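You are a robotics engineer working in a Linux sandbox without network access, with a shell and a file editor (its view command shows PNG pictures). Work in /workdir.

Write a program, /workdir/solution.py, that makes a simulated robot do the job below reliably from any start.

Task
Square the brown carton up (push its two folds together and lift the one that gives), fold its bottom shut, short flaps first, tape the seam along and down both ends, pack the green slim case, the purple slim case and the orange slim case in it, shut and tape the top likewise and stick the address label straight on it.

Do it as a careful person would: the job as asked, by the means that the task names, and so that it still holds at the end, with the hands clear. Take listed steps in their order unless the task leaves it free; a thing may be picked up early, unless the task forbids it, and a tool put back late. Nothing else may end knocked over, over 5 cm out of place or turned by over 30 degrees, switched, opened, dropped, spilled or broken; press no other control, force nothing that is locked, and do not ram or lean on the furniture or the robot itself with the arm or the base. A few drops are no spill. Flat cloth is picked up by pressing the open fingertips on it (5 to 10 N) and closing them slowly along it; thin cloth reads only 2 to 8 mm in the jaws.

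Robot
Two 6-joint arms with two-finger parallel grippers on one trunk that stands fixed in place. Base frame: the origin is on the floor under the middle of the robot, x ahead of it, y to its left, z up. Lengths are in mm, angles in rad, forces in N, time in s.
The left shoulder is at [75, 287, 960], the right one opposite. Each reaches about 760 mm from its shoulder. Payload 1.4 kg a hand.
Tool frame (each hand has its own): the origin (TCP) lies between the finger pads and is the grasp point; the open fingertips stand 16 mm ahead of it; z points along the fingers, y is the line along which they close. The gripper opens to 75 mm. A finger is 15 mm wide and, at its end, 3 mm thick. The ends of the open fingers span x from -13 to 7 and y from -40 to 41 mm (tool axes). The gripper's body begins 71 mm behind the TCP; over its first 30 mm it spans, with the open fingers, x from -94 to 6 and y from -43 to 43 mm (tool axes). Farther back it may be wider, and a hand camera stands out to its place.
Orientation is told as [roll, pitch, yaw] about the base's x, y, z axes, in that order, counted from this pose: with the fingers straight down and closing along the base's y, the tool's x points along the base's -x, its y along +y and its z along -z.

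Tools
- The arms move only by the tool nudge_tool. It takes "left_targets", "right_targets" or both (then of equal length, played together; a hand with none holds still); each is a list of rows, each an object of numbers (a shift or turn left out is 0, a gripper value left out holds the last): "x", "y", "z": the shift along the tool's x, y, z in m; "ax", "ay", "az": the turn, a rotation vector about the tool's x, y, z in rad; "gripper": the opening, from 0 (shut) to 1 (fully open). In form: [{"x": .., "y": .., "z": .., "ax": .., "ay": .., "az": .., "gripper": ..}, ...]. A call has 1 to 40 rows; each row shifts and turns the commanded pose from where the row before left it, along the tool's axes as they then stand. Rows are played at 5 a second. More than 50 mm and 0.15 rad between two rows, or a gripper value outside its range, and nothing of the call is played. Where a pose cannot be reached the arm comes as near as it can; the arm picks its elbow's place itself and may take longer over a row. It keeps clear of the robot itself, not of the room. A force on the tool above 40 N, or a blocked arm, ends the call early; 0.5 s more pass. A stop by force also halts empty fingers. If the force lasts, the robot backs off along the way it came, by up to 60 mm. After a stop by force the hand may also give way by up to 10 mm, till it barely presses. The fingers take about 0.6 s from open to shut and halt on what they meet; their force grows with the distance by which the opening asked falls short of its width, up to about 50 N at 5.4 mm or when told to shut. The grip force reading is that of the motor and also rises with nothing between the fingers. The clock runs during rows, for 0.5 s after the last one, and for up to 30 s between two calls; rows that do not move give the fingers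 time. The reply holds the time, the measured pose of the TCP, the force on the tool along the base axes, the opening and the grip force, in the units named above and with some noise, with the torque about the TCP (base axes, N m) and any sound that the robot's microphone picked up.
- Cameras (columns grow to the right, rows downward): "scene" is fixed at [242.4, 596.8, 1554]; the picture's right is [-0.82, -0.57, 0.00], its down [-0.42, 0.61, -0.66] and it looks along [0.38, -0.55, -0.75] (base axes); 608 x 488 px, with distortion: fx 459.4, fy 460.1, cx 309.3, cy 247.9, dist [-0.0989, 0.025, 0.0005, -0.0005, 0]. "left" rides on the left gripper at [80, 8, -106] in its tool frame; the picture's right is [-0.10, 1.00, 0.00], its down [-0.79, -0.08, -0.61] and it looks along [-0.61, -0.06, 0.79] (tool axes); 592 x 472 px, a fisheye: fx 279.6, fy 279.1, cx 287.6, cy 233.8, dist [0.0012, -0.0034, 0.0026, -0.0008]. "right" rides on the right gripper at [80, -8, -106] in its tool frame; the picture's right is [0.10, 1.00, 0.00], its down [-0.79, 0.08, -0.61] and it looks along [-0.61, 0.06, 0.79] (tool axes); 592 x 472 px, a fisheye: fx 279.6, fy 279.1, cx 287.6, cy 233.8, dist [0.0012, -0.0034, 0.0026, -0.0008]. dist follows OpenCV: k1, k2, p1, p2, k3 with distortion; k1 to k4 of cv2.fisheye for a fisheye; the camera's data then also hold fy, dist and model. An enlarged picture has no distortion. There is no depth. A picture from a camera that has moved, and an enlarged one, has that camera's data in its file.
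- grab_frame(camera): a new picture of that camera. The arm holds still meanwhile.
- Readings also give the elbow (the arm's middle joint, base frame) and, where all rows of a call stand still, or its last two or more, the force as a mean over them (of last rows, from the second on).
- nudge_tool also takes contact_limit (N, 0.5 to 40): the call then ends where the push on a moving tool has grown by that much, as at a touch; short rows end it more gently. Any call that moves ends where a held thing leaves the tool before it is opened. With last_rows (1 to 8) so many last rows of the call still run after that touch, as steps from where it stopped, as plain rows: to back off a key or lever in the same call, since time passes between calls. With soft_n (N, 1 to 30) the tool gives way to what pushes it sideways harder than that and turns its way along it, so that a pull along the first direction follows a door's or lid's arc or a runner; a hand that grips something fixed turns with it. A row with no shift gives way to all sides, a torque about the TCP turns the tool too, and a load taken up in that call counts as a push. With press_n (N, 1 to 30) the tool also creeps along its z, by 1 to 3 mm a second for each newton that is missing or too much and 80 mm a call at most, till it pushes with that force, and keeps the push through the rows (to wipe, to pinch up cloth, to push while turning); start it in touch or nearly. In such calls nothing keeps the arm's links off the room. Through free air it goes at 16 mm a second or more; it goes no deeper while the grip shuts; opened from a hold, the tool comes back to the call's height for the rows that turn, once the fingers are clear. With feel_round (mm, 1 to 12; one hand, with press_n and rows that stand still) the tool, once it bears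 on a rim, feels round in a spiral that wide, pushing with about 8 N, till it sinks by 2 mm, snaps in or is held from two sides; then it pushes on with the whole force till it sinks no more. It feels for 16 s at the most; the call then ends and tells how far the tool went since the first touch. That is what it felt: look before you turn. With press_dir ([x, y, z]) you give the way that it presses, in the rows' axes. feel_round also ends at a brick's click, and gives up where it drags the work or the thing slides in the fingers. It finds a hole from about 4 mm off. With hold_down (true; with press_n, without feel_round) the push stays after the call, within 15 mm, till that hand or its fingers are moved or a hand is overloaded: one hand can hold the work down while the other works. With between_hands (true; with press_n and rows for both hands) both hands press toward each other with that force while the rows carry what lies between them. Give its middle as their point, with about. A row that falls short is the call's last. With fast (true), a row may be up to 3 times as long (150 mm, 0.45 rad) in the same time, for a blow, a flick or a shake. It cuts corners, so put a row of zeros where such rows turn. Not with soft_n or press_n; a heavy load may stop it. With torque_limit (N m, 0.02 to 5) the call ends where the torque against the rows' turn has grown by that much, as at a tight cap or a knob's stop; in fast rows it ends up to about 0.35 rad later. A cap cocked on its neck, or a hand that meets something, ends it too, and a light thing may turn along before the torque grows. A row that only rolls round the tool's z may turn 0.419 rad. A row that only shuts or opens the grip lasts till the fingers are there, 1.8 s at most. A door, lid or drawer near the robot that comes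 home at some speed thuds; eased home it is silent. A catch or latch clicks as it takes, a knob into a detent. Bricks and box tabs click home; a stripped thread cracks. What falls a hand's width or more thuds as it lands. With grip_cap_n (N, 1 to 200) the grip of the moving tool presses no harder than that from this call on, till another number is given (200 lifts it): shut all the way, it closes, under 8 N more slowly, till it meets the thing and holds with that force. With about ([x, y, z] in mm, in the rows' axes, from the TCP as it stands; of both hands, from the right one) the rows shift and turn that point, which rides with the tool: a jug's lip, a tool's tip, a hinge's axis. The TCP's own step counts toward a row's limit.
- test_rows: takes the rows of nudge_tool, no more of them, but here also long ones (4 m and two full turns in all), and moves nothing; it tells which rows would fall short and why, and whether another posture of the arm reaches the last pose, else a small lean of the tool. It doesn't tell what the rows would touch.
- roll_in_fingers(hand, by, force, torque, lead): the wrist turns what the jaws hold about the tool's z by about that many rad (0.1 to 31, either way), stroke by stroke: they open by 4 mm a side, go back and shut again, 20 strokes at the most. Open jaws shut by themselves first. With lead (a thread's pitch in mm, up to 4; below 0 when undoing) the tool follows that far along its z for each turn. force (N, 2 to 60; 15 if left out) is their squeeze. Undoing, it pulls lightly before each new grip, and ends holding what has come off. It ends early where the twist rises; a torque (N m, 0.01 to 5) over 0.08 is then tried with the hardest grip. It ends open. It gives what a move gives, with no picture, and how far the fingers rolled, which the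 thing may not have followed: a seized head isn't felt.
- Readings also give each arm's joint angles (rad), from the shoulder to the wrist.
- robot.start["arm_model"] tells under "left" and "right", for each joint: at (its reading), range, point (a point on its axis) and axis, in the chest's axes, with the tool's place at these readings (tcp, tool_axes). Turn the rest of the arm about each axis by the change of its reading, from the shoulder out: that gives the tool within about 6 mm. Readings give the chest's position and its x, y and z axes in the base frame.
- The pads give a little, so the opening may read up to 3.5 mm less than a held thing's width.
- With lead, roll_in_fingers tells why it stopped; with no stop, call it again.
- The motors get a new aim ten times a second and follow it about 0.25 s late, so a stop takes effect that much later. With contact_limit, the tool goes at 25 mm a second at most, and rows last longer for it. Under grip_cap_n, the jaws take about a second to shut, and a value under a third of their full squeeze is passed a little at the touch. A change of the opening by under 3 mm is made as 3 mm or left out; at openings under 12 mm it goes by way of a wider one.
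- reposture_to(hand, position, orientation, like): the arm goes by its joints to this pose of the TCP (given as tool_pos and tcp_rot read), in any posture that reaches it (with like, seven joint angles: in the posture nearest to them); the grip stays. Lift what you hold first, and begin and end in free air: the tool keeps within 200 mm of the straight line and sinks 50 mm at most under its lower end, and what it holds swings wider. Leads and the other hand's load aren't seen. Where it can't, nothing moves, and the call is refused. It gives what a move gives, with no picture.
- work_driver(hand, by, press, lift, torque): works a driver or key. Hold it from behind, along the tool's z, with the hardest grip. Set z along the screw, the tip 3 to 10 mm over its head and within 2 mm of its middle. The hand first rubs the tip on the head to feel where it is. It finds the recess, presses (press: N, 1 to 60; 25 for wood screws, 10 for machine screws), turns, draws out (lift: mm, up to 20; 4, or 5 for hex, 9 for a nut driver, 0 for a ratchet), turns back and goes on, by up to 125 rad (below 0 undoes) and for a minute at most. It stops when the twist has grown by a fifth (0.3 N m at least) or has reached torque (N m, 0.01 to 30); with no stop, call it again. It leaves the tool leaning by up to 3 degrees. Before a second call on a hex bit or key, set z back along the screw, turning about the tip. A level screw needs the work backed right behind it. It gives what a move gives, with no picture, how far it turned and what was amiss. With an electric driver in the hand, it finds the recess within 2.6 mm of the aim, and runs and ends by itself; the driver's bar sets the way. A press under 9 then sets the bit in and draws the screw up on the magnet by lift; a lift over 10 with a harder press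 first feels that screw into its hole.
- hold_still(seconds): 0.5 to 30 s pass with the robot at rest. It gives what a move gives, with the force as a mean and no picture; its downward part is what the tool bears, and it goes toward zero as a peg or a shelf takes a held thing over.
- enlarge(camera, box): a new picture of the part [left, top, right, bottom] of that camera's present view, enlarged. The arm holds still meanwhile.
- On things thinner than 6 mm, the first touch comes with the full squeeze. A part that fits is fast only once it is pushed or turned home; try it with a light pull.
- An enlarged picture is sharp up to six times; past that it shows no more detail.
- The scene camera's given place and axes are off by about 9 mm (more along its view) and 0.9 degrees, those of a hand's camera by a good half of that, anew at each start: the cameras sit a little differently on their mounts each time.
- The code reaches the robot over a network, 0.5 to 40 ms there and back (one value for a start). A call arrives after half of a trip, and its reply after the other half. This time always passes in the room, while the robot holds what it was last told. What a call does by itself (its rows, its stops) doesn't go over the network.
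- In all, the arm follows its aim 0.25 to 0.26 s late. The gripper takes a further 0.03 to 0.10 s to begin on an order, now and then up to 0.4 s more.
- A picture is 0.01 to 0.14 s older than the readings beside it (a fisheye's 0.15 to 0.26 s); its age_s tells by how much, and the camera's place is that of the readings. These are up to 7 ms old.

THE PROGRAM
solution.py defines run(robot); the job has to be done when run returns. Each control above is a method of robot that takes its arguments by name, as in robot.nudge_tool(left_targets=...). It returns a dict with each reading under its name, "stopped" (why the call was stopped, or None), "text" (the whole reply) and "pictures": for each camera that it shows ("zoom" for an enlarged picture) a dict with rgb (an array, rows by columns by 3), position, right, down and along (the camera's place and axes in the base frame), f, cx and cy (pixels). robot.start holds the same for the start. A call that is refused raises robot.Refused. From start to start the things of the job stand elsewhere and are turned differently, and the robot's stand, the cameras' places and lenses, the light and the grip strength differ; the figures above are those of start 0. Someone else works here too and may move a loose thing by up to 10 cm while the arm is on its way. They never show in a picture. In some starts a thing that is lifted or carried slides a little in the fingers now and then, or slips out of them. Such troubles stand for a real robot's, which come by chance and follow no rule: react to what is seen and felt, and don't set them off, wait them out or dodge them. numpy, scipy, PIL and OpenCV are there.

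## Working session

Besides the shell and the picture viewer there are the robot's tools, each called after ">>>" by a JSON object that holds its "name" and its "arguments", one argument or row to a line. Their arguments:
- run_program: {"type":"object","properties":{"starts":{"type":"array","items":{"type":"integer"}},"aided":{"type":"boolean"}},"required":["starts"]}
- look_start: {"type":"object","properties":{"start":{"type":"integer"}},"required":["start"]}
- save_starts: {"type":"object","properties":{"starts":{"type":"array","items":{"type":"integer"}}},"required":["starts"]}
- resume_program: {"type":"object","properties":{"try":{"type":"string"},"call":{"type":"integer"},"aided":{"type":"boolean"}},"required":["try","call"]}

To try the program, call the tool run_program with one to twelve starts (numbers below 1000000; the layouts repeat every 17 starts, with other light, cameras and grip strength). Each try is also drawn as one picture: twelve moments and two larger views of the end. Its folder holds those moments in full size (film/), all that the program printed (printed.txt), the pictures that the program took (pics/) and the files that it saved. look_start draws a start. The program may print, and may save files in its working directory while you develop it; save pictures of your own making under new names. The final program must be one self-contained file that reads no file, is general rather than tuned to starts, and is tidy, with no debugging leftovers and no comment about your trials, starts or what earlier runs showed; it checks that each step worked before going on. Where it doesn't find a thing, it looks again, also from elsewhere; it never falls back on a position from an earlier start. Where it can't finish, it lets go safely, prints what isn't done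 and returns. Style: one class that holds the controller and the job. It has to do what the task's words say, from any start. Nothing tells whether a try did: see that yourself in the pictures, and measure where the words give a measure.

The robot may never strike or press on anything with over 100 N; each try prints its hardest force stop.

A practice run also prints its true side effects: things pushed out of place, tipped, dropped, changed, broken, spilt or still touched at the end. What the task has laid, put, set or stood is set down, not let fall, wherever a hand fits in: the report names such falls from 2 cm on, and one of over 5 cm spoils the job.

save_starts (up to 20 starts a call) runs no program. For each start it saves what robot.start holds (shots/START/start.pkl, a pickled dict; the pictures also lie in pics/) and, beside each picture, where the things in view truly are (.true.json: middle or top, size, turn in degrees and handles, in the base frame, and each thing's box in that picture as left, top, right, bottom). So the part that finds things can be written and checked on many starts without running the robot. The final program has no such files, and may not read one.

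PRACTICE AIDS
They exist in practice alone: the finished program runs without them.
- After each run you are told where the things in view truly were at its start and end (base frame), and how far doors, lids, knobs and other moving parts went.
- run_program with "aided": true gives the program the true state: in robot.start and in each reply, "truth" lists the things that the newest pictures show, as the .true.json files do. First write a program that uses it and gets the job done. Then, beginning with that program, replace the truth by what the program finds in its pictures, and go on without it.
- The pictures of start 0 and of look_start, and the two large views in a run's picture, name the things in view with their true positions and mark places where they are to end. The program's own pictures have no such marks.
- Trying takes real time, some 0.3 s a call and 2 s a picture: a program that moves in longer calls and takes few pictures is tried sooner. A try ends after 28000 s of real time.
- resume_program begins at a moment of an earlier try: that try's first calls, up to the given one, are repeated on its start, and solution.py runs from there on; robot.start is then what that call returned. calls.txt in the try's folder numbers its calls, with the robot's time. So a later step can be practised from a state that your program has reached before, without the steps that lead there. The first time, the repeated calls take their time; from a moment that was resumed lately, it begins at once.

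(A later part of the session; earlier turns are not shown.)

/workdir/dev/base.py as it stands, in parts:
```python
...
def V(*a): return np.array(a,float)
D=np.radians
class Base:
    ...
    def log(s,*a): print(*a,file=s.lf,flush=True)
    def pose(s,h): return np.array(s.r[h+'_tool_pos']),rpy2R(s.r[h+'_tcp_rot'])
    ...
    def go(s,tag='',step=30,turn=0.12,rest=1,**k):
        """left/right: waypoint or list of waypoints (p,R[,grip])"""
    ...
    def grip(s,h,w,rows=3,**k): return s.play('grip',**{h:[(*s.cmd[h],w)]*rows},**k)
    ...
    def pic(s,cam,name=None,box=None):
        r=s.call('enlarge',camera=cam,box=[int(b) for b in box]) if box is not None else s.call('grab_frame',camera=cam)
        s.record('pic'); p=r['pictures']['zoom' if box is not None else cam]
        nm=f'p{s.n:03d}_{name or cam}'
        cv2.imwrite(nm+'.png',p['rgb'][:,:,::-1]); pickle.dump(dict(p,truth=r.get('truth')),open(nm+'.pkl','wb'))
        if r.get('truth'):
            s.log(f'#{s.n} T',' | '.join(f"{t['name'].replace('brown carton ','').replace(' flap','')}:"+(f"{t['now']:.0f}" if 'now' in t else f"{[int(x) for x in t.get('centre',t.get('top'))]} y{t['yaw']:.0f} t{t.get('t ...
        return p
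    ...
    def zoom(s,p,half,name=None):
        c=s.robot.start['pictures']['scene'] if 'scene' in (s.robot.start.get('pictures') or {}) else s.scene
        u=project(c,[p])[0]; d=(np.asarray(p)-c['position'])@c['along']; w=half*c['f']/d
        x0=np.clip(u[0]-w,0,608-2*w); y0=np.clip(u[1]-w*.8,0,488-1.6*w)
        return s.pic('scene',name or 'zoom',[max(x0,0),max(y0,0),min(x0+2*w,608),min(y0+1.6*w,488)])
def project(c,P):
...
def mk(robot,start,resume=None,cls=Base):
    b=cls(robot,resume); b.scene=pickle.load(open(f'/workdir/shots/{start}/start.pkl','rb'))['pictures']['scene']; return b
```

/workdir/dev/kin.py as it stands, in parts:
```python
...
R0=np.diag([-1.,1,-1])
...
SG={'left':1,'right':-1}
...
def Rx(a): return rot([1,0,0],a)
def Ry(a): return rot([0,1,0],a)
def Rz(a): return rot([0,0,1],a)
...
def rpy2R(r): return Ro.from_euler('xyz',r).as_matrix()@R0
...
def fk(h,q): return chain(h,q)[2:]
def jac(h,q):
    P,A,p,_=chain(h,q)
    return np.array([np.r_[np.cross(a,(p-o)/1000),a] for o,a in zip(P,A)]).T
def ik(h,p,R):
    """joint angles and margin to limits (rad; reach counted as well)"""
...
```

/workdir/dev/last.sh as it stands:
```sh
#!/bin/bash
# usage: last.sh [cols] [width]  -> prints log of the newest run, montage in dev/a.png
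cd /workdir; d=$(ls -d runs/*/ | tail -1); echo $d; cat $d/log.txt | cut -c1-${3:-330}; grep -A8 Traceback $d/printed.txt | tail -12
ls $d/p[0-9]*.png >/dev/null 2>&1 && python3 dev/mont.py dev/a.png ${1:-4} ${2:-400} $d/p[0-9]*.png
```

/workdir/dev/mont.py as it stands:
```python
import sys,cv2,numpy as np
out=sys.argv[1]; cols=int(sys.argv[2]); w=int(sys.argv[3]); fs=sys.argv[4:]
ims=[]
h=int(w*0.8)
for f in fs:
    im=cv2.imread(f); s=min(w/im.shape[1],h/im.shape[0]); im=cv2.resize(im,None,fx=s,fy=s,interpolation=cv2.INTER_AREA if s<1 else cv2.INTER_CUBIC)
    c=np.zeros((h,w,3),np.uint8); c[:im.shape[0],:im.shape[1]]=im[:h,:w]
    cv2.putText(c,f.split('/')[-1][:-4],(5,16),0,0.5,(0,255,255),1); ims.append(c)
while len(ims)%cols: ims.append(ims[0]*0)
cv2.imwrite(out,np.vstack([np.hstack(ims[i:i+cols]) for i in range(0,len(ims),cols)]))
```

```bash
cd /workdir; dev/last.sh 4 440
```

```text
runs/007_start4/
#1 t=3.4  l p[431.4 370.  838.5] e[-0.6 -0.5  3.5] r[ 1.3 -0.5  0.5] F[-4.9 -1.4  0.6] g0.0/39.1
#1 t=3.4  r p[425.9 -81.9 833.6] e[-6.1 -1.6  1.3] r[-1.5  0.8 -0.3] F[-6.5 -0.9  1.1] g0.0/38.7
#2 t=5.3  l p[437.6 372.  757.5] e[ 5.6  1.5 10.5] r[ 1.1 -0.7  0.4] F[-0.1  0.   1.2] g0.0/38.8
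#2 t=5.3  r p[439.  -74.7 763.7] e[ 7.   5.6 19.4] r[ 0.7 -1.4  0.1] F[-0.4  0.2  5.2] g0.0/38.8
#3 T brown carton:[435, 235, 742] y-90 t0 | left wall:2 | back wall:178
#4 T brown carton:[435, 235, 742] y-90 t0 | left wall:2 | right wall:2 | back wall:178
#5 T brown carton:[435, 235, 742] y-90 t0 | left wall:2 | right wall:2 | back wall:178
#6 t=7.5  l p[438.7 368.8 756.7] e[ 6.7 18.3  9.7] r[ 1.8 -1.4  0.5] F[4.8 7.1 5.9] g0.0/38.6
#6 t=7.5  r p[432.9 -57.3 756.4] e[ 0.9 -2.  12.1] r[ 1.  -0.7  0.4] F[-4.6 -2.7  3.4] g0.0/39.0
#7 T brown carton:[435, 235, 742] y-90 t0 | right wall:2 | left wall:2 | back wall:178
#8 t=9.3  r p[429.  -39.7 756.8] e[-3.  -4.4  6.5] r[0.1 0.1 0.3] F[-5.7 -2.6  2.4] g0.0/39.1
#9 T brown carton:[435, 247, 742] y-90 t0 | right wall:2 | left wall:2 | back wall:178
#10 t=11.1  r p[426.2 -35.5 778.8] e[ -5.8  -5.7 -14.9] r[-0.4  1.6  0.2] F[ 0.3 -1.3 -2.9] g0.0/38.1
#11 T brown carton:[434, 249, 742] y-90 t0 | left wall:2 | right wall:2 | back wall:178
#12 t=12.9  r p[425.9 -18.3 814.7] e[ -6.1  -4.5 -17.6] r[-0.2  2.   0.3] F[-0.7 -1.2 -3.1] g0.0/38.9
#13 T brown carton:[434, 249, 742] y-90 t0 | left wall:2 | right wall:2 | back wall:178
#14 t=15.6  r p[429.4  41.  876.7] e[ -2.6  -3.7 -14.1] r[-0.2  1.5  0.5] F[-1.2 -0.7 -2.3] g0.0/38.3
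#15 T brown carton:[434, 249, 742] y-90 t0 | left wall:2 | back wall:178 | right wall:2
```

View /workdir/dev/a.png

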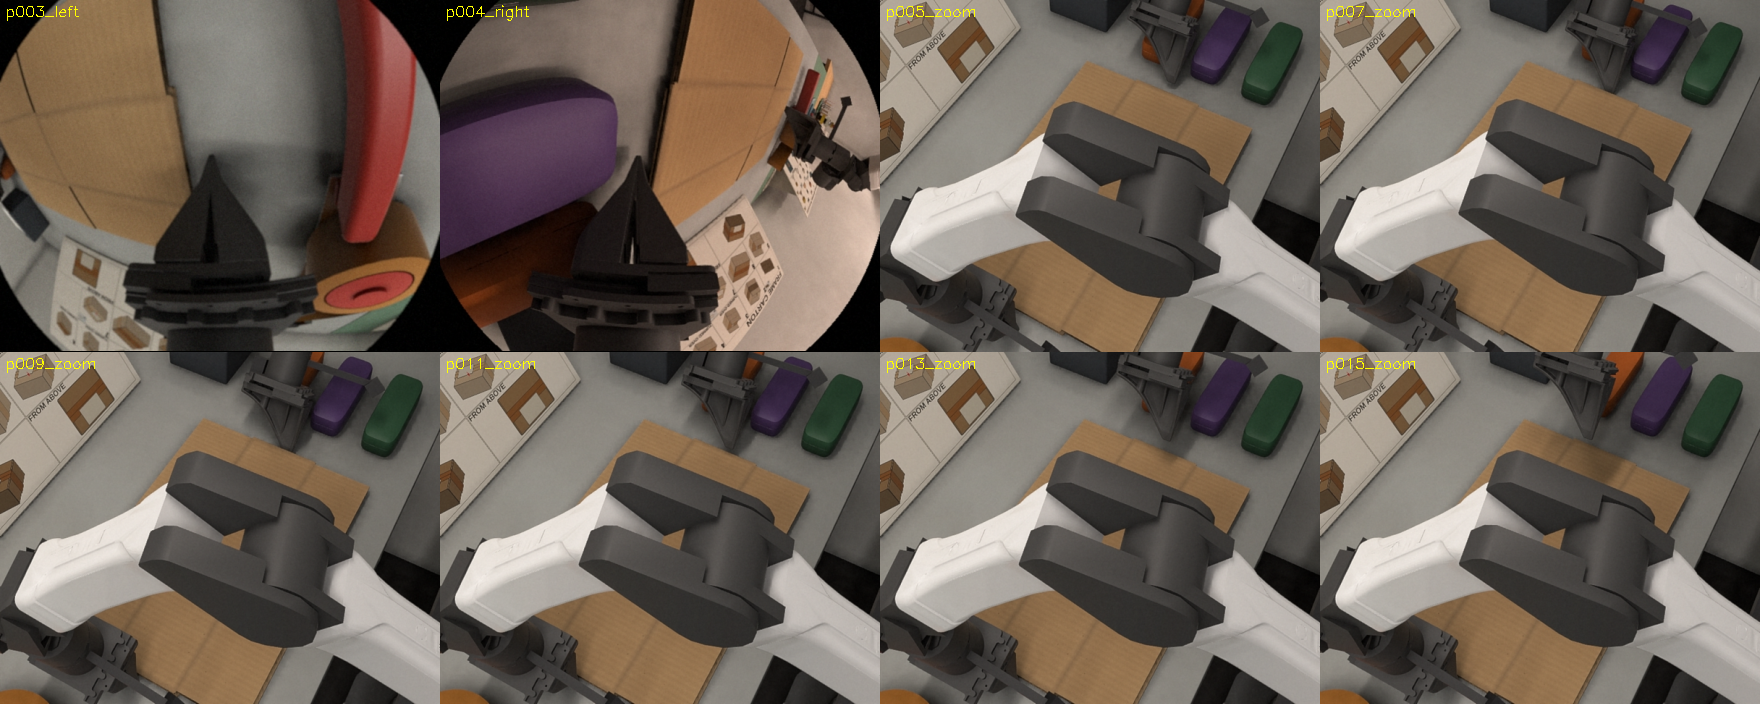

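```bash
cd /workdir; cat > dev/fitk.py <<'E'
import sys,glob; sys.path.insert(0,'/workdir/dev')
from base import *
np.set_printoptions(precision=3)
X=[];Y=[]
for f in sys.argv[1:]:
    for e in pickle.load(open(f,'rb')):
        if e['tag']=='pic': continue
        for h in H:
            r=e['r']; p=np.array(r[h+'_tool_pos']);R=rpy2R(r[h+'_tcp_rot'])
            q,_=ik(h,p,R); qc,m=ik(h,*e['cmd'][h])
            if m<0.02 or r['stopped'] or 'out of reach' in r['text']: continue
            tau=jac(h,q).T@np.r_[r[h+'_force'],r[h+'_wrist_torque']]
            X.append(q-qc);Y.append(tau)
X=np.array(X);Y=np.array(Y)
for j in range(6):
    k=np.median((Y[:,j]/X[:,j])[np.abs(X[:,j])>np.percentile(np.abs(X[:,j]),60)]); print(j,k,np.std(Y[:,j]-k*X[:,j]),'tau',np.percentile(np.abs(Y[:,j]),[50,75,90]),'dq',np.percentile(np.abs(X[:,j]),[50,75,90]))
E
python3 dev/fitk.py runs/005*/hist.pkl runs/007*/hist.pkl
```

```text
0 61.68236396568031 0.4240256872603581 tau [0.259 0.907 1.951] dq [0.007 0.008 0.028]
1 13.148492334873312 1.5380214573687352 tau [0.754 1.4   3.435] dq [0.018 0.025 0.031]
2 105.05771685777508 0.7142002832126935 tau [1.789 2.087 3.195] dq [0.013 0.018 0.03 ]
3 -43.9337195582763 1.072739212982089 tau [1.148 1.353 1.448] dq [0.014 0.018 0.02 ]
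4 15.705388832553325 0.3049791821163663 tau [0.221 0.463 0.538] dq [0.009 0.018 0.027]
5 8.39416272171519 0.131975805347187 tau [0.134 0.191 0.224] dq [0.014 0.017 0.018]
```

```bash
cd /workdir; cat > dev/fitk.py <<'E'
import sys,glob; sys.path.insert(0,'/workdir/dev')
from base import *
from scipy.optimize import least_squares
np.set_printoptions(precision=3)
S=[]
for f in sys.argv[1:]:
    for e in pickle.load(open(f,'rb')):
        if e['tag']=='pic': continue
        for h in H:
            r=e['r']; p=np.array(r[h+'_tool_pos']);R=rpy2R(r[h+'_tcp_rot'])
            q,_=ik(h,p,R); qc,m=ik(h,*e['cmd'][h])
            if m<0.02 or r['stopped'] or 'out of reach' in r['text'] or np.abs(q-qc).max()<0.003: continue
            S.append((jac(h,q),q-qc,np.array(r[h+'_force']),np.array(r[h+'_wrist_torque']),e['n'],h))
print(len(S))
for name in ('pinv','damp'):
    def res(k):
        o=[]
        for J,dq,F,T,*_ in S:
            tau=k[:6]*dq
            if name=='pinv': f=np.linalg.lstsq(J[:3].T,tau,rcond=None)[0]; o+=list(f-F)
            else:
                A=J.T; w=np.linalg.solve(A.T@A+np.diag([0,0,0,1,1,1])*k[6]**2,A.T@tau); o+=list(w[:3]-F)+list(10*(w[3:]-T))
        return np.array(o)
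    r=least_squares(res,[80,80,80,10,10,10,.5]); print(name,r.x,np.std(r.fun))
for J,dq,F,T,n,h in S: print(n,h[0],dq,F,T)
E
python3 dev/fitk.py runs/005*/hist.pkl runs/007*/hist.pkl
```

```text
26
pinv [  96.394   36.926  130.359   45.486   -4.335 -306.974    0.5  ] 1.950078524995602
damp [ 65.213  40.22  120.671  51.614  20.669  16.77    2.792] 1.458313731983391
1 l [ 0.007 -0.019  0.013  0.011 -0.002  0.012] [-5.2  0.2 -0.4] [0.03 0.04 0.06]
1 r [ 0.005 -0.017  0.013  0.012 -0.005  0.008] [-7.4 -1.6 -1.8] [ 0.01  0.04 -0.08]
4 l [ 0.008  0.025 -0.016  0.013 -0.003 -0.018] [6.1 0.3 0.7] [-0.02  0.07 -0.03]
4 r [ 0.005 -0.015  0.011  0.013 -0.005  0.006] [-6.3 -1.1 -1.4] [ 0.01  0.03 -0.07]
7 l [-0.007  0.024 -0.01   0.009 -0.002  0.017] [7.2 0.7 0.5] [-0.01  0.06  0.03]
7 r [ 0.004 -0.015  0.008  0.014 -0.005  0.007] [-5.7 -0.7 -1.9] [ 0.    0.03 -0.07]
9 l [-0.004 -0.019 -0.003  0.031 -0.011 -0.01 ] [-1.9  1.   2.3] [ 0.02  0.11 -0.04]
9 r [ 0.003 -0.015  0.008  0.013 -0.005  0.006] [-5.7 -1.  -2.2] [-0.01  0.06 -0.03]
11 l [-0.007 -0.019  0.014  0.018 -0.01   0.017] [-3.2  1.5  3.6] [-0.07  0.11 -0.08]
11 r [ 0.003 -0.015  0.008  0.013 -0.007  0.006] [-5.9 -0.8 -1.5] [-0.01  0.05 -0.08]
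13 l [ 0.008 -0.018 -0.011  0.017  0.008 -0.021] [0.2 0.  3.1] [0.01 0.14 0.01]
13 r [ 0.002 -0.015  0.007  0.011 -0.006  0.006] [-5.2 -0.4 -1.5] [ 0.01  0.05 -0.06]
1 l [ 0.007 -0.027  0.025 -0.02   0.018  0.018] [-4.9 -1.4  0.6] [ 0.11 -0.01  0.05]
1 r [ 0.006 -0.018  0.015  0.018  0.023  0.008] [-6.5 -0.9  1.1] [-0.1   0.06 -0.08]
2 l [ 0.005 -0.022 -0.013  0.014  0.014  0.014] [-0.1  0.   1.2] [-0.01  0.07  0.01]
2 r [ 0.007 -0.04  -0.016  0.025 -0.004  0.007] [-0.4  0.2  5.2] [-0.13 -0.06 -0.08]
6 l [-0.029 -0.014 -0.032  0.02   0.026 -0.019] [4.8 7.1 5.9] [ 0.01  0.08 -0.08]
6 r [-0.009 -0.032  0.012  0.013 -0.017 -0.015] [-4.6 -2.7  3.4] [-0.02 -0.02  0.04]
8 l [-0.029 -0.014 -0.032  0.02   0.026 -0.019] [5.9 6.4 5.5] [ 0.01  0.05 -0.09]
8 r [-0.008 -0.025  0.019  0.016 -0.006 -0.014] [-5.7 -2.6  2.4] [0.03 0.05 0.08]
10 l [-0.028 -0.015 -0.03   0.019  0.027 -0.018] [4.7 6.4 6.5] [ 0.01  0.07 -0.04]
10 r [-0.008  0.031  0.011 -0.006 -0.006 -0.012] [ 0.3 -1.3 -2.9] [ 0.08 -0.09  0.07]
12 l [-0.028 -0.016 -0.029  0.018  0.029 -0.017] [4.3 6.1 6.6] [-0.01  0.04 -0.04]
12 r [-0.007  0.036  0.016 -0.012 -0.014 -0.01 ] [-0.7 -1.2 -3.1] [ 0.09 -0.06  0.03]
14 l [-0.027 -0.017 -0.027  0.016  0.031 -0.016] [4.2 5.5 5.5] [-0.02  0.04 -0.07]
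14 r [-0.007  0.026  0.012 -0.005 -0.014 -0.014] [-1.2 -0.7 -2.3] [ 0.06 -0.08  0.06]
```

```bash
cd /workdir; cat > solution.py <<'E'
import sys; sys.path.insert(0,'/workdir/dev')
from base import *
def tip(p,R): return (np.array(p,float)-R@V(-3,0,16),R)
def run(robot):
    b=mk(robot,4); b.keep=lambda n:'wall' in n or n=='brown carton'
    RL=Rx(D(-20))@R0; RR=Rx(D(40))@R0
    b.go(left=(*tip((435,355,820),RL),0),right=(*tip((435,-70,820),RR),0))
    b.go(left=tip((435,355,728),RL),right=tip((435,-70,728),RR),step=15)
    b.go(left=tip((435,340,728),RL),right=tip((435,-45,728),RR),step=5)
    b.go(right=tip((435,-10,735),RR),step=5); b.pic('left'); b.pic('right')
    b.go(right=tip((435,0,760),RR),step=5); b.pic('right')
    for a in (15,30,60):
        b.go(right=tip((435,165-160*np.cos(D(a)),745+160*np.sin(D(a))),RR),step=10); b.pic('right')
    b.pic('left'); b.zoom(V(435,150,800),280)
E
```

```text
(no output)
```

>>> {"name": "run_program", "arguments": {
  "starts": [4],
  "aided": true
}}

```text
start 4: the program ran to its end; ended at 18 s after 16 calls; force stops 0; side effects: parcel right is still touched; parcel left is still touched; picture: runs/008_start4/film.png
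truly, at the start (base frame, mm): brown carton middle [435.0, 235.0, 742.0], turned -90.0 degrees; green slim case middle [317.0, -175.0, 759.0], turned -90.0 degrees; brown carton inside top [390.0, 235.0, 828.0], turned -90.0 degrees; purple slim case middle [401.0, -175.0, 759.0], turned -90.0 degrees; orange slim case middle [485.0, -175.0, 759.0], turned -90.0 degrees; address label middle [605.0, -180.0, 815.0], turned -90.0 degrees; brown carton right bottom flap middle [345.0, 40.0, 745.0], turned to -0.0 degrees (shut 90.0, open 0.0); brown carton back bottom flap middle [341.0, 65.0, 752.0], turned to 0.0 degrees (shut 90.0, open 0.0); brown carton back wall middle [435.0, 65.0, 752.0], turned to 178.0 degrees (shut 90.0, open 0.0); brown carton front bottom flap middle [341.0, 235.0, 742.0], turned to 0.0 degrees (shut 90.0, open 0.0); brown carton left bottom flap middle [345.0, 260.0, 749.0], turned to 0.0 degrees (shut 90.0, open 0.0); brown carton back top flap middle [529.0, 65.0, 752.0], turned to 0.0 degrees (shut 90.0, open 0.0); brown carton left wall middle [435.0, 260.0, 749.0], turned to 2.0 degrees (shut 90.0, open 0.0); label feeder middle [631.0, -180.0, 777.0], turned -90.0 degrees; brown carton front top flap middle [529.0, 235.0, 742.0], turned to 0.0 degrees (shut 90.0, open 0.0); brown carton left top flap middle [525.0, 260.0, 749.0], turned to 0.0 degrees (shut 90.0, open 0.0)
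truly, at the end (base frame, mm): brown carton middle [437.0, 258.0, 768.0], turned -89.0 degrees; green slim case middle [317.0, -175.0, 759.0], turned -90.0 degrees; brown carton inside top [393.0, 279.0, 852.0], turned -89.0 degrees; purple slim case middle [401.0, -175.0, 759.0], turned -90.0 degrees; orange slim case middle [485.0, -175.0, 759.0], turned -90.0 degrees; address label middle [605.0, -180.0, 815.0], turned -90.0 degrees; brown carton left wall middle [437.0, 284.0, 769.0], turned to 2.1 degrees (shut 90.0, open 0.0); brown carton right wall middle [441.0, 70.0, 818.0], turned to 2.1 degrees (shut 90.0, open 0.0); brown carton back wall middle [440.0, 96.0, 819.0], turned to 177.9 degrees (shut 90.0, open 0.0); brown carton left top flap middle [527.0, 286.0, 769.0], turned to 0.0 degrees (shut 90.0, open 0.0); brown carton left bottom flap middle [347.0, 283.0, 769.0], turned to 0.0 degrees (shut 90.0, open 0.0); brown carton right bottom flap middle [351.0, 68.0, 818.0], turned to -0.0 degrees (shut 90.0, open 0.0); red tape gun middle [469.0, 484.0, 769.0], turned 10.0 degrees; brown carton front top flap middle [531.0, 260.0, 768.0], turned to 0.0 degrees (shut 90.0, open 0.0); brown carton front bottom flap middle [344.0, 257.0, 768.0], turned to 0.0 degrees (shut 90.0, open 0.0); brown carton back bottom flap middle [346.0, 94.0, 819.0], turned to 0.0 degrees (shut 90.0, open 0.0)
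truly, parts that move: brown carton right bottom flap turns from 90 (shut) to 0 (open) degrees: -0 at the start, -0 to -0 on the way, -0 at the end; brown carton back bottom flap turns from 90 (shut) to 0 (open) degrees: 0 at the start, 0 to 0 on the way, 0 at the end; brown carton back wall turns from 90 (shut) to 0 (open) degrees: 178 at the start, 177.9 to 178 on the way, 177.9 at the end; brown carton front bottom flap turns from 90 (shut) to 0 (open) degrees: 0 at the start, 0 to 0 on the way, 0 at the end; brown carton left bottom flap turns from 90 (shut) to 0 (open) degrees: 0 at the start, 0 to 0 on the way, 0 at the end; brown carton back top flap turns from 90 (shut) to 0 (open) degrees: 0 at the start, 0 to 0 on the way, 0 at the end; brown carton left wall turns from 90 (shut) to 0 (open) degrees: 2 at the start, 2 to 2.1 on the way, 2.1 at the end; brown carton front top flap turns from 90 (shut) to 0 (open) degrees: 0 at the start, 0 to 0 on the way, 0 at the end
```

```bash
cd /workdir; dev/last.sh 4 400
```

```text
runs/008_start4/
#1 t=3.4  l p[431.6 360.1 839.9] e[-0.4 -0.4  4.9] r[ 1.1 -0.6  0.5] F[-4.9 -1.2  0.8] g0.0/39.1
#1 t=3.4  r p[425.2 -82.  833. ] e[-6.8 -1.7  0.7] r[-1.4  0.7 -0.3] F[-6.5 -0.8  1.1] g0.0/38.7
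#2 t=5.5  l p[436.7 361.3 756.7] e[ 4.7  0.8 13.7] r[ 0.8 -0.3  0.2] F[-1.5  0.4  5. ] g0.0/38.8
#2 t=5.5  r p[439.2 -72.9 762.8] e[ 7.2  7.4 22.5] r[ 1.5 -1.7  0.1] F[-2.6 -0.7  7.2] g0.0/38.8
#3 t=7.5  l p[437.1 358.8 756.6] e[ 5.1 13.3 13.6] r[ 0.9 -0.6  0.3] F[4.4 6.3 6.4] g0.0/38.9
#3 t=7.5  r p[434.6 -55.3 753.9] e[ 2.6 -0.  13.6] r[ 1.6 -1.4  0.7] F[-4.4 -1.3  3.4] g0.0/38.8
#4 t=9.8  r p[434.6 -40.5 754.5] e[  2.6 -20.2   7.2] r[-0.9  0.3 -1.3] F[-5.8 -9.3  5. ] g0.0/38.5
#5 T brown carton:[435, 243, 742] y-90 t0 | left wall:2 | back wall:178
#6 T brown carton:[435, 243, 742] y-90 t0 | left wall:2 | right wall:2 | back wall:178
#7 t=11.9  r p[434.9 -39.3 756.1] e[  2.9 -29.  -16.2] r[-3.3  1.  -1.9] F[-0.9 -9.9  1.3] g0.0/38.2
#8 T brown carton:[435, 243, 742] y-90 t0 | left wall:2 | right wall:2 | back wall:178
#9 t=13.3  r p[421.4 -38.2 759. ] e[-10.6 -38.4 -39.7] r[-6.8  3.7 -1.7] F[-0.4 -8.9 -4.7] g0.0/38.4
#10 T brown carton:[431, 243, 742] y-92 t0 | left wall:2 | right wall:2 | back wall:178
#11 t=15.1  r p[424.2 -35.  795. ] e[ -7.8 -51.2 -42.3] r[-9.3  4.5 -2.3] F[ -0.8 -12.3  -2.5] g0.0/38.5
#12 T brown carton:[432, 244, 752] y-92 t5 | left wall:2 | right wall:2 | back wall:178
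#13 t=17.7  r p[440.9  -9.6 852.8] e[  8.9 -84.3 -43. ] r[-14.9   3.6  -4.7] F[ -0.7 -20.9   0.9] g0.0/38.1
#14 T brown carton:[437, 258, 768] y-89 t14 | left wall:2 | right wall:2 | back wall:178
#15 T brown carton:[437, 258, 768] y-89 t14 | left wall:2 | right wall:2 | back wall:178
#16 T brown carton:[437, 258, 768] y-89 t14 | left wall:2 | right wall:2 | back wall:178
```

View /workdir/dev/a.png

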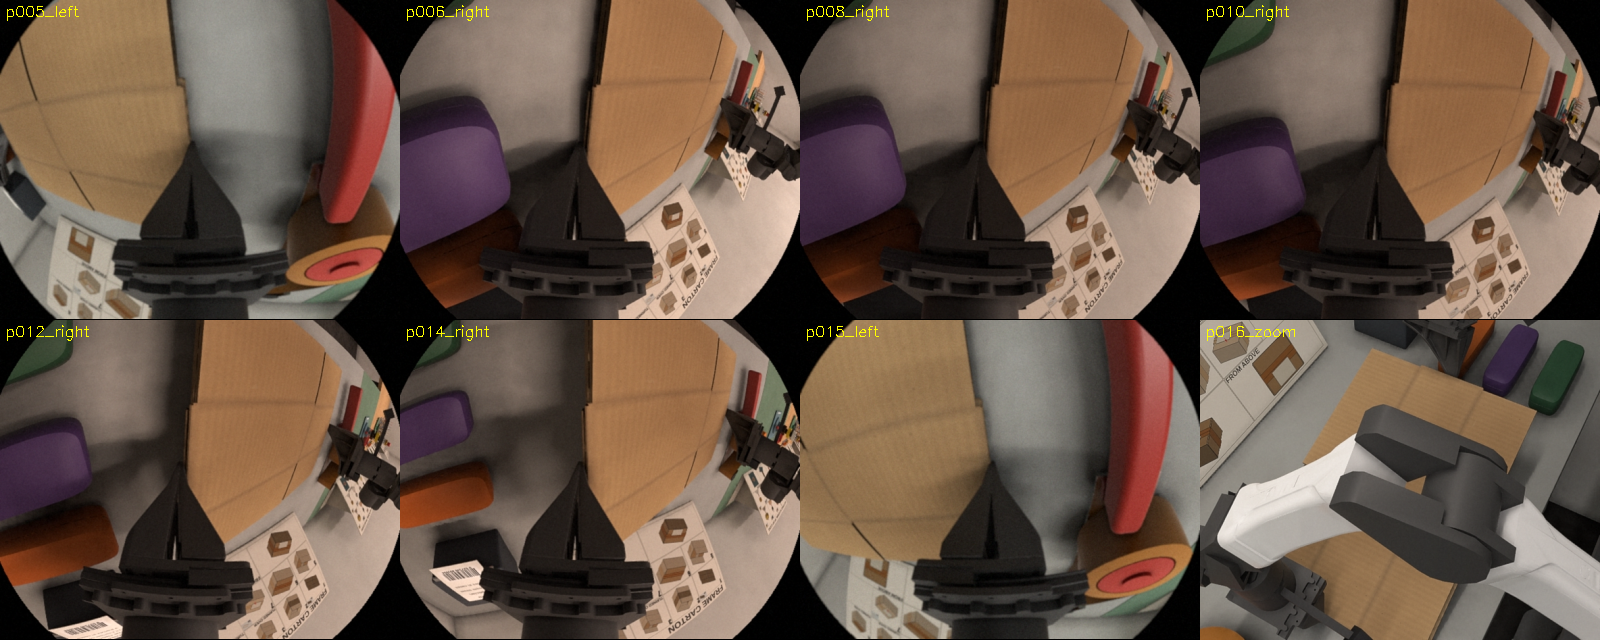

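```bash
cd /workdir; cat > dev/fitk.py <<'E'
import sys,glob; sys.path.insert(0,'/workdir/dev')
from base import *
np.set_printoptions(precision=3)
for f in sys.argv[1:]:
    for e in pickle.load(open(f,'rb')):
        if e['tag']=='pic': continue
        for h in H:
            r=e['r']; p=np.array(r[h+'_tool_pos']);R=rpy2R(r[h+'_tcp_rot'])
            q,_=ik(h,p,R); qc,m=ik(h,*e['cmd'][h])
            if m<0.02 or r['stopped'] or 'out of reach' in r['text'] or np.abs(q-qc).max()<0.04: continue
            J=jac(h,q); F=np.array(r[h+'_force']);T=np.array(r[h+'_wrist_torque'])
            K=np.array([80,80,80,40,10,10])
            print(e['n'],h[0],q-qc,'JtF',J.T@np.r_[F,T],'F',F,'Fls',np.linalg.lstsq(J[:3].T,K*(q-qc),rcond=None)[0])
E
python3 dev/fitk.py runs/006*/hist.pkl runs/008*/hist.pkl
```

```text
8 l [ 0.003  0.048  0.037  0.006 -0.009  0.006] JtF [ 0.067  2.636  1.55  -0.111 -0.127  0.02 ] F [ 0.4 -0.1 -7.1] Fls [ -3.044  -2.127 -10.901]
14 l [-0.06   0.136 -0.013  0.07   0.058  0.121] JtF [-0.147  1.492  1.019  0.363 -0.575 -0.398] F [ 0.9  0.7 -3.3] Fls [ 14.127  19.051 -26.372]
2 r [ 0.007 -0.048 -0.006  0.012 -0.015  0.011] JtF [ 0.205 -2.504 -0.577  0.353 -0.636  0.162] F [-2.6 -0.7  7.2] Fls [-3.169 -1.197 10.044]
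3 l [-0.023 -0.017 -0.038  0.046  0.014 -0.018] JtF [-2.077 -3.535 -3.173 -1.013  0.535 -0.218] F [4.4 6.3 6.4] Fls [0.128 4.556 5.899]
4 l [-0.023 -0.016 -0.039  0.047  0.015 -0.017] JtF [-1.866 -3.623 -2.901 -0.692  0.427 -0.169] F [3.5 5.6 7.3] Fls [0.25  4.501 5.777]
4 r [-0.041 -0.036  0.028  0.035  0.007 -0.027] JtF [-1.859 -0.359  2.066  1.61  -0.062 -0.289] F [-5.8 -9.3  5. ] Fls [ -6.919 -13.76   11.495]
7 l [-0.022 -0.019 -0.035  0.043  0.017 -0.017] JtF [-1.585 -3.764 -3.023 -0.719  0.26  -0.169] F [3.9 5.  7.6] Fls [-0.113  4.424  6.133]
7 r [-0.049  0.014  0.02   0.023  0.039 -0.035] JtF [-3.337  0.198  1.166  0.728  0.79  -0.499] F [-0.9 -9.9  1.3] Fls [ -1.109 -10.663   0.202]
9 l [-0.022 -0.019 -0.035  0.043  0.017 -0.017] JtF [-1.702 -3.869 -3.088 -0.74   0.324 -0.23 ] F [3.8 5.4 7.8] Fls [-0.113  4.424  6.133]
9 r [-0.044  0.048  0.04   0.043  0.076 -0.044] JtF [-3.052  2.589  2.212  0.694  1.438 -0.548] F [-0.4 -8.9 -4.7] Fls [ -2.896 -11.202  -5.06 ]
11 l [-0.022 -0.019 -0.035  0.043  0.017 -0.017] JtF [-1.662 -3.78  -2.947 -0.643  0.309 -0.238] F [3.5 5.3 7.8] Fls [-0.113  4.424  6.133]
11 r [-0.061  0.042  0.042  0.087  0.105 -0.059] JtF [-4.128  1.843  2.316  1.064  1.604 -0.706] F [ -0.8 -12.3  -2.5] Fls [ -5.329 -16.621  -1.854]
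13 l [-0.026 -0.027 -0.033  0.031  0.07  -0.026] JtF [-2.851 -4.307 -3.53  -0.89   0.828 -0.297] F [3.9 8.4 8.6] Fls [-0.249  5.572  6.952]
13 r [-0.103  0.012  0.046  0.168  0.179 -0.09 ] JtF [-7.578  0.647  2.58   2.191  2.367 -0.991] F [ -0.7 -20.9   0.9] Fls [-11.305 -29.848   5.467]
```

```bash
cd /workdir; cat >> dev/kin.py <<'E'
KP=np.array([80,80,80,10,10,10.])
def pushing(h,p,R,F,at=(0,0,0),T=(0,0,0)):
    """commanded pose that makes the tool at (p,R) exert F at tool point at"""
    q,_=ik(h,p,R); F=np.asarray(F,float)
    return fk(h,q+jac(h,q).T@np.r_[F,np.cross(R@np.asarray(at,float)/1000,F)+T]/KP)
E
cat > solution.py <<'E'
import sys; sys.path.insert(0,'/workdir/dev')
from base import *
TIP=V(-3,0,16)
def tip(p,R): return (np.array(p,float)-R@TIP,R)
def run(robot):
    b=mk(robot,4); b.keep=lambda n:'wall' in n or n=='brown carton'
    RL=Rx(D(-20))@R0; RR=Rx(D(40))@R0
    b.go(left=(*tip((435,355,820),RL),0),right=(*tip((435,-70,820),RR),0))
    b.go(left=tip((435,355,728),RL),right=tip((435,-70,728),RR),step=15)
    for F in (8,15,20,25,30,35):
        b.go(f'F{F}',left=pushing('left',*tip((435,352,741),RL),(0,-F,-3),TIP),right=pushing('right',*tip((435,-48,741),RR),(0,F,0),TIP),step=8,turn=.03,rest=3)
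        b.pic('right')
    b.pic('left'); b.zoom(V(435,150,800),280)
E
```

```text
(no output)
```

>>> {"name": "run_program", "arguments": {
  "starts": [4],
  "aided": true
}}

```text
start 4: the program ran to its end; ended at 19 s after 16 calls; force stops 0; side effects: none; picture: runs/009_start4/film.png
truly, at the start (base frame, mm): brown carton middle [435.0, 235.0, 742.0], turned -90.0 degrees; green slim case middle [317.0, -175.0, 759.0], turned -90.0 degrees; brown carton inside top [390.0, 235.0, 828.0], turned -90.0 degrees; purple slim case middle [401.0, -175.0, 759.0], turned -90.0 degrees; orange slim case middle [485.0, -175.0, 759.0], turned -90.0 degrees; address label middle [605.0, -180.0, 815.0], turned -90.0 degrees; brown carton right bottom flap middle [345.0, 40.0, 745.0], turned to -0.0 degrees (shut 90.0, open 0.0); brown carton back bottom flap middle [341.0, 65.0, 752.0], turned to 0.0 degrees (shut 90.0, open 0.0); brown carton back wall middle [435.0, 65.0, 752.0], turned to 178.0 degrees (shut 90.0, open 0.0); brown carton front bottom flap middle [341.0, 235.0, 742.0], turned to 0.0 degrees (shut 90.0, open 0.0); brown carton left bottom flap middle [345.0, 260.0, 749.0], turned to 0.0 degrees (shut 90.0, open 0.0); brown carton back top flap middle [529.0, 65.0, 752.0], turned to 0.0 degrees (shut 90.0, open 0.0); brown carton left wall middle [435.0, 260.0, 749.0], turned to 2.0 degrees (shut 90.0, open 0.0); label feeder middle [631.0, -180.0, 777.0], turned -90.0 degrees; brown carton front top flap middle [529.0, 235.0, 742.0], turned to 0.0 degrees (shut 90.0, open 0.0); brown carton left top flap middle [525.0, 260.0, 749.0], turned to 0.0 degrees (shut 90.0, open 0.0)
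truly, at the end (base frame, mm): brown carton middle [419.0, 126.0, 742.0], turned -86.0 degrees; green slim case middle [311.0, -257.0, 759.0], turned -79.0 degrees; brown carton inside top [375.0, 123.0, 828.0], turned -86.0 degrees; purple slim case middle [400.0, -252.0, 759.0], turned -88.0 degrees; orange slim case middle [487.0, -241.0, 759.0], turned -93.0 degrees; address label middle [605.0, -180.0, 815.0], turned -90.0 degrees; brown carton left wall middle [418.0, 151.0, 749.0], turned to 2.0 degrees (shut 90.0, open 0.0); brown carton left bottom flap middle [328.0, 145.0, 749.0], turned to 0.1 degrees (shut 90.0, open 0.0); brown carton back wall middle [431.0, -43.0, 752.0], turned to 178.0 degrees (shut 90.0, open 0.0); brown carton left top flap middle [507.0, 157.0, 749.0], turned to 0.1 degrees (shut 90.0, open 0.0); brown carton front bottom flap middle [326.0, 120.0, 742.0], turned to 0.0 degrees (shut 90.0, open 0.0); brown carton back bottom flap middle [337.0, -50.0, 752.0], turned to 0.0 degrees (shut 90.0, open 0.0); brown carton front top flap middle [513.0, 133.0, 742.0], turned to 0.1 degrees (shut 90.0, open 0.0); brown carton back top flap middle [525.0, -37.0, 752.0], turned to 0.1 degrees (shut 90.0, open 0.0); red tape gun middle [469.0, 484.0, 769.0], turned 10.0 degrees; label feeder middle [631.0, -180.0, 777.0], turned -90.0 degrees
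truly, parts that move: brown carton right bottom flap turns from 90 (shut) to 0 (open) degrees: -0 at the start, -0 to 0.2 on the way, 0.2 at the end; brown carton back bottom flap turns from 90 (shut) to 0 (open) degrees: 0 at the start, 0 to 0 on the way, 0 at the end; brown carton back wall turns from 90 (shut) to 0 (open) degrees: 178 at the start, 178 to 178 on the way, 178 at the end; brown carton front bottom flap turns from 90 (shut) to 0 (open) degrees: 0 at the start, 0 to 0 on the way, 0 at the end; brown carton left bottom flap turns from 90 (shut) to 0 (open) degrees: 0 at the start, 0 to 0.1 on the way, 0.1 at the end; brown carton back top flap turns from 90 (shut) to 0 (open) degrees: 0 at the start, 0 to 0.1 on the way, 0.1 at the end; brown carton left wall turns from 90 (shut) to 0 (open) degrees: 2 at the start, 2 to 2 on the way, 2 at the end; brown carton front top flap turns from 90 (shut) to 0 (open) degrees: 0 at the start, 0 to 0.1 on the way, 0.1 at the end
```

```bash
cd /workdir; dev/last.sh 4 400
```

```text
runs/009_start4/
#1 t=3.4  l p[431.9 360.2 839.3] e[-0.1 -0.3  4.3] r[ 1.2 -0.6  0.5] F[-4.9 -1.2  0.8] g0.0/39.1
#1 t=3.4  r p[425.2 -82.3 832.5] e[-6.8 -2.   0.2] r[-1.6  0.7 -0.3] F[-6.5 -0.8  1. ] g0.0/38.7
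#2 t=5.5  l p[436.8 361.5 756.7] e[ 4.8  1.  13.7] r[ 0.8 -0.4  0.3] F[-0.9  0.6  5.4] g0.0/38.8
#2 t=5.5  r p[439.1 -73.5 762.9] e[ 7.1  6.8 22.6] r[ 1.4 -1.8  0.3] F[-1.9  0.   6.3] g0.0/38.8
#3 t=8.3 F8 l p[435.  352.7 757.6] e[12.6 32.4  1.1] r[ 6.5 -2.9  0.2] F[4.4 8.9 2.7] g0.0/39.1
#3 t=8.3 F8 r p[430.2 -46.4 767.3] e[ -0.2 -17.2  -3.7] r[-2.9  0.4 -1.3] F[-4.7 -5.4  1.4] g0.0/38.7
#4 T brown carton:[436, 238, 742] y-91 t0 | left wall:2 | right wall:2 | back wall:178
#5 t=10.5 F15 l p[434.9 350.5 757.8] e[20.4 62.9 -8.8] r[13.3 -5.5 -0.6] F[ 3.9 14.3  4.1] g0.0/38.8
#5 t=10.5 F15 r p[429.6 -44.  768.1] e[  3.2 -38.7 -19.7] r[-8.   1.1 -3.9] F[ -4.4 -12.4   1.4] g0.0/39.0
#6 T brown carton:[437, 238, 742] y-90 t0 | left wall:2 | right wall:2 | back wall:178
#7 t=12.5 F20 l p[434.5 349.1 757.8] e[ 25.7  83.5 -17.7] r[17.9 -7.6 -1.5] F[ 5.4 19.6  3.8] g0.0/38.2
#7 t=12.5 F20 r p[429.7 -42.7 768.6] e[  7.6 -53.5 -31.7] r[-11.6   1.5  -6. ] F[ -5.  -17.2   1.8] g0.0/38.9
#8 T brown carton:[437, 239, 742] y-90 t0 | left wall:2 | right wall:2 | back wall:178
#9 t=14.6 F25 l p[434.3 347.3 758. ] e[ 31.  102.5 -27.6] r[22.6 -9.8 -2.3] F[ 3.5 23.7  3.5] g0.0/37.9
#9 t=14.6 F25 r p[429.7 -41.4 769.1] e[ 13.2 -67.3 -44.1] r[-15.1   1.7  -8.2] F[ -7.6 -21.8   1.8] g0.0/39.5
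#10 T brown carton:[438, 239, 742] y-90 t0 | left wall:2 | right wall:2 | back wall:178
#11 t=16.6 F30 l p[402.7 226.5 800. ] e[4.5 1.2 3.2] r[ 1.1 -2.8 -1.3] F[-0.7 -1.9  1.6] g0.0/38.8
#11 t=16.6 F30 r p[405.1  40.3 820.5] e[-4.7  0.3 -5.9] r[-1.4  0.1  0.3] F[-1.2  0.4  0.4] g0.0/38.8
#12 T brown carton:[419, 126, 742] y-86 t0 | left wall:2 | back wall:178
#13 t=18.6 F35 l p[399.3 213.6 812.3] e[5.7 6.6 3.5] r[ 1.2 -2.7 -0.3] F[-0.9 -0.3  2.2] g0.0/38.9
#13 t=18.6 F35 r p[401.5  46.8 830.1] e[-0.6 -6.2 -9.6] r[-1.7  0.5 -0.8] F[-2.3 -1.4  1.1] g0.0/38.2
#14 T brown carton:[419, 126, 742] y-86 t0 | left wall:2 | back wall:178
#15 T brown carton:[419, 126, 742] y-86 t0 | left wall:2 | back wall:178
#16 T brown carton:[419, 126, 742] y-86 t0 | left wall:2 | back wall:178
```

View /workdir/dev/a.png

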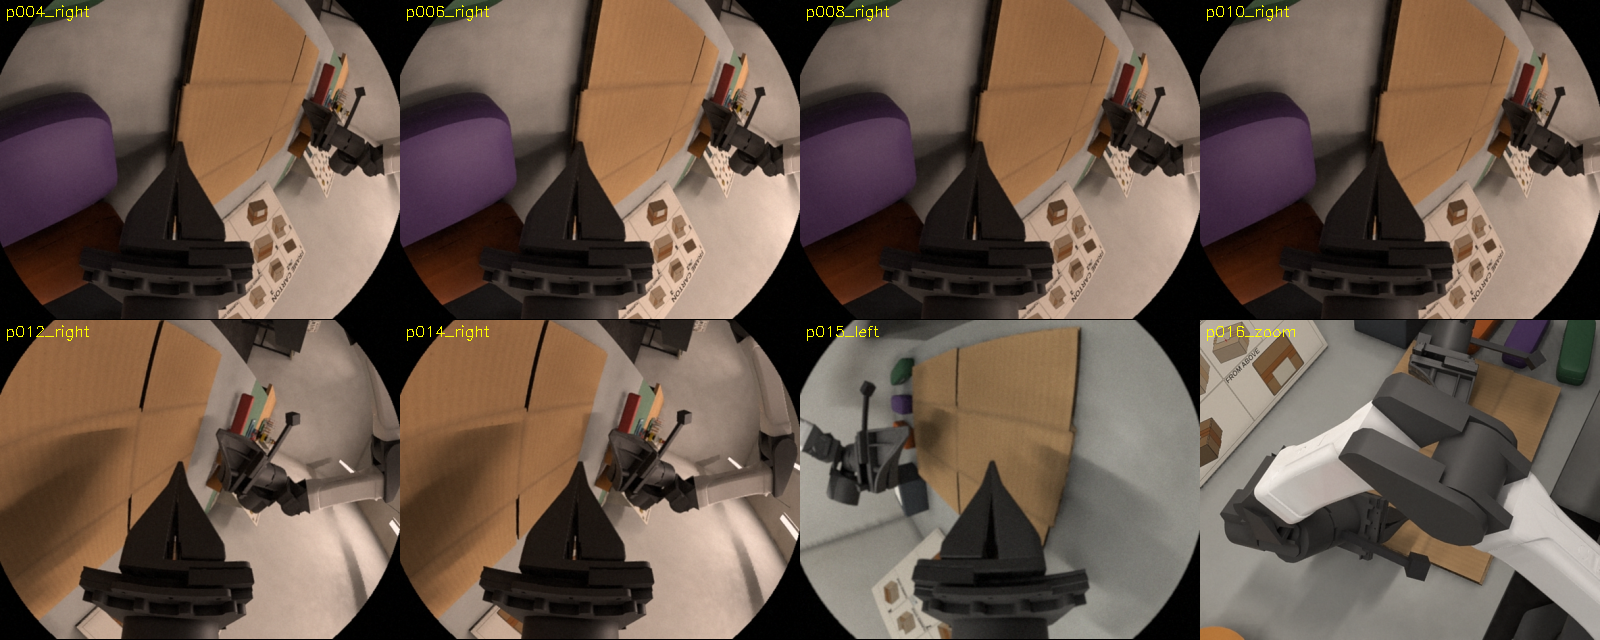

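```bash
cd /workdir; cat >> dev/base.py <<'E'
def hz(b,h,P,half,name=None):
    """enlarge hand camera round a point"""
    p,R=b.pose(h); s=SG[h]
    c=dict(position=p+R@V(80,8*s,-106),right=R@V(-.1*s,1,0),down=R@V(-.79,-.08*s,-.61),along=R@V(-.61,-.06*s,.79),f=279.6,cx=287.6,cy=233.8,model='fisheye',dist=[0,0,0,0])
    u=project(c,[P])[0]; x0=np.clip(u[0]-half,0,592-2*half); y0=np.clip(u[1]-half*.8,0,472-1.6*half)
    return b.pic(h,name or h+'z',[x0,y0,x0+2*half,y0+1.6*half])
TIP=V(-3,0,16)
def tip(p,R,t=TIP): return (np.array(p,float)-R@t,R)
E
cat > solution.py <<'E'
import sys; sys.path.insert(0,'/workdir/dev')
from base import *
def run(robot):
    b=mk(robot,4); b.keep=lambda n:False
    b.go(left=(V(330,150,800),Rz(D(-10))@Ry(D(-25))@R0,75)); b.pic('left'); hz(b,'left',V(300,150,746),90)
    b.go(left=(V(420,175,800),R0,75));  hz(b,'left',V(345,175,750),110)
    b.go(left=(V(435,290,790),Rz(D(-90))@Ry(D(-15))@R0,0));  hz(b,'left',V(435,345,745),130); hz(b,'left',V(385,345,745),50)
    b.go(right=(V(435,-20,790),Rz(D(90))@Ry(D(-20))@R0,0));  hz(b,'right',V(435,-45,745),130); hz(b,'right',V(385,-45,745),50)
    hz(b,'right',b.pose('right')[0],50); b.grip('right',20); hz(b,'right',b.pose('right')[0],60)
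E
```

```text
(no output)
```

>>> {"name": "run_program", "arguments": {
  "starts": [4]
}}

```text
start 4: the program ran to its end; ended at 14 s after 14 calls; force stops 0; side effects: none; picture: runs/010_start4/film.png
truly, at the start (base frame, mm): brown carton middle [435.0, 235.0, 742.0], turned -90.0 degrees; green slim case middle [317.0, -175.0, 759.0], turned -90.0 degrees; brown carton inside top [390.0, 235.0, 828.0], turned -90.0 degrees; purple slim case middle [401.0, -175.0, 759.0], turned -90.0 degrees; orange slim case middle [485.0, -175.0, 759.0], turned -90.0 degrees; address label middle [605.0, -180.0, 815.0], turned -90.0 degrees; brown carton right bottom flap middle [345.0, 40.0, 745.0], turned to -0.0 degrees (shut 90.0, open 0.0); brown carton back bottom flap middle [341.0, 65.0, 752.0], turned to 0.0 degrees (shut 90.0, open 0.0); brown carton back wall middle [435.0, 65.0, 752.0], turned to 178.0 degrees (shut 90.0, open 0.0); brown carton front bottom flap middle [341.0, 235.0, 742.0], turned to 0.0 degrees (shut 90.0, open 0.0); brown carton left bottom flap middle [345.0, 260.0, 749.0], turned to 0.0 degrees (shut 90.0, open 0.0); brown carton back top flap middle [529.0, 65.0, 752.0], turned to 0.0 degrees (shut 90.0, open 0.0); brown carton left wall middle [435.0, 260.0, 749.0], turned to 2.0 degrees (shut 90.0, open 0.0); label feeder middle [631.0, -180.0, 777.0], turned -90.0 degrees; brown carton front top flap middle [529.0, 235.0, 742.0], turned to 0.0 degrees (shut 90.0, open 0.0); brown carton left top flap middle [525.0, 260.0, 749.0], turned to 0.0 degrees (shut 90.0, open 0.0)
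truly, at the end (base frame, mm): brown carton middle [435.0, 235.0, 742.0], turned -90.0 degrees; green slim case middle [317.0, -175.0, 759.0], turned -90.0 degrees; brown carton inside top [390.0, 235.0, 828.0], turned -90.0 degrees; purple slim case middle [401.0, -175.0, 759.0], turned -90.0 degrees; orange slim case middle [485.0, -175.0, 759.0], turned -90.0 degrees; address label middle [605.0, -180.0, 815.0], turned -90.0 degrees; brown carton left wall middle [435.0, 260.0, 749.0], turned to 2.0 degrees (shut 90.0, open 0.0); brown carton right wall middle [435.0, 40.0, 745.0], turned to 2.0 degrees (shut 90.0, open 0.0); brown carton left top flap middle [525.0, 260.0, 749.0], turned to 0.0 degrees (shut 90.0, open 0.0); brown carton left bottom flap middle [345.0, 260.0, 749.0], turned to 0.0 degrees (shut 90.0, open 0.0); brown carton back wall middle [435.0, 65.0, 752.0], turned to 178.0 degrees (shut 90.0, open 0.0); brown carton front top flap middle [529.0, 235.0, 742.0], turned to 0.0 degrees (shut 90.0, open 0.0); brown carton front bottom flap middle [341.0, 235.0, 742.0], turned to 0.0 degrees (shut 90.0, open 0.0); brown carton right bottom flap middle [345.0, 40.0, 745.0], turned to -0.0 degrees (shut 90.0, open 0.0); brown carton right top flap middle [525.0, 40.0, 745.0], turned to -0.0 degrees (shut 90.0, open 0.0); brown carton back bottom flap middle [341.0, 65.0, 752.0], turned to 0.0 degrees (shut 90.0, open 0.0)
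truly, parts that move: brown carton right bottom flap turns from 90 (shut) to 0 (open) degrees: -0 at the start, -0 to -0 on the way, -0 at the end; brown carton back bottom flap turns from 90 (shut) to 0 (open) degrees: 0 at the start, 0 to 0 on the way, 0 at the end; brown carton back wall turns from 90 (shut) to 0 (open) degrees: 178 at the start, 178 to 178 on the way, 178 at the end; brown carton front bottom flap turns from 90 (shut) to 0 (open) degrees: 0 at the start, 0 to 0 on the way, 0 at the end; brown carton left bottom flap turns from 90 (shut) to 0 (open) degrees: 0 at the start, 0 to 0 on the way, 0 at the end; brown carton back top flap turns from 90 (shut) to 0 (open) degrees: 0 at the start, 0 to 0 on the way, 0 at the end; brown carton left wall turns from 90 (shut) to 0 (open) degrees: 2 at the start, 2 to 2 on the way, 2 at the end; brown carton front top flap turns from 90 (shut) to 0 (open) degrees: 0 at the start, 0 to 0 on the way, 0 at the end
```

```bash
cd /workdir; dev/last.sh 3 560
```

```text
runs/010_start4/
#1 t=2.4  l p[327.5 145.6 805. ] e[-2.5 -4.4  5. ] r[-0.9  0.9 -0. ] F[0.7 0.1 2.6] g75.1/0.1
#4 t=4.0  l p[423.  173.6 803.3] e[ 3.  -1.4  3.3] r[ 0.  -1.8  0.3] F[-6.1  1.5  0.7] g75.1/0.1
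#6 t=7.8  l p[436.8 289.4 781.3] e[ 1.8 -0.6 -8.7] r[0.8 0.4 0.5] F[ 5.8 -0.8 -2.1] g0.0/42.0
#9 t=11.6  r p[431.7 -26.6 795.4] e[-3.3 -6.6  5.4] r[-1.   0.1 -1.2] F[-6.  -3.7  1.2] g0.0/37.8
#13 t=13.5 grip r p[432.5 -26.9 795.9] e[-2.5 -6.9  5.9] r[-1.   0.  -0.9] F[ 0.7  0.3 -0.4] g20.0/0.1
```

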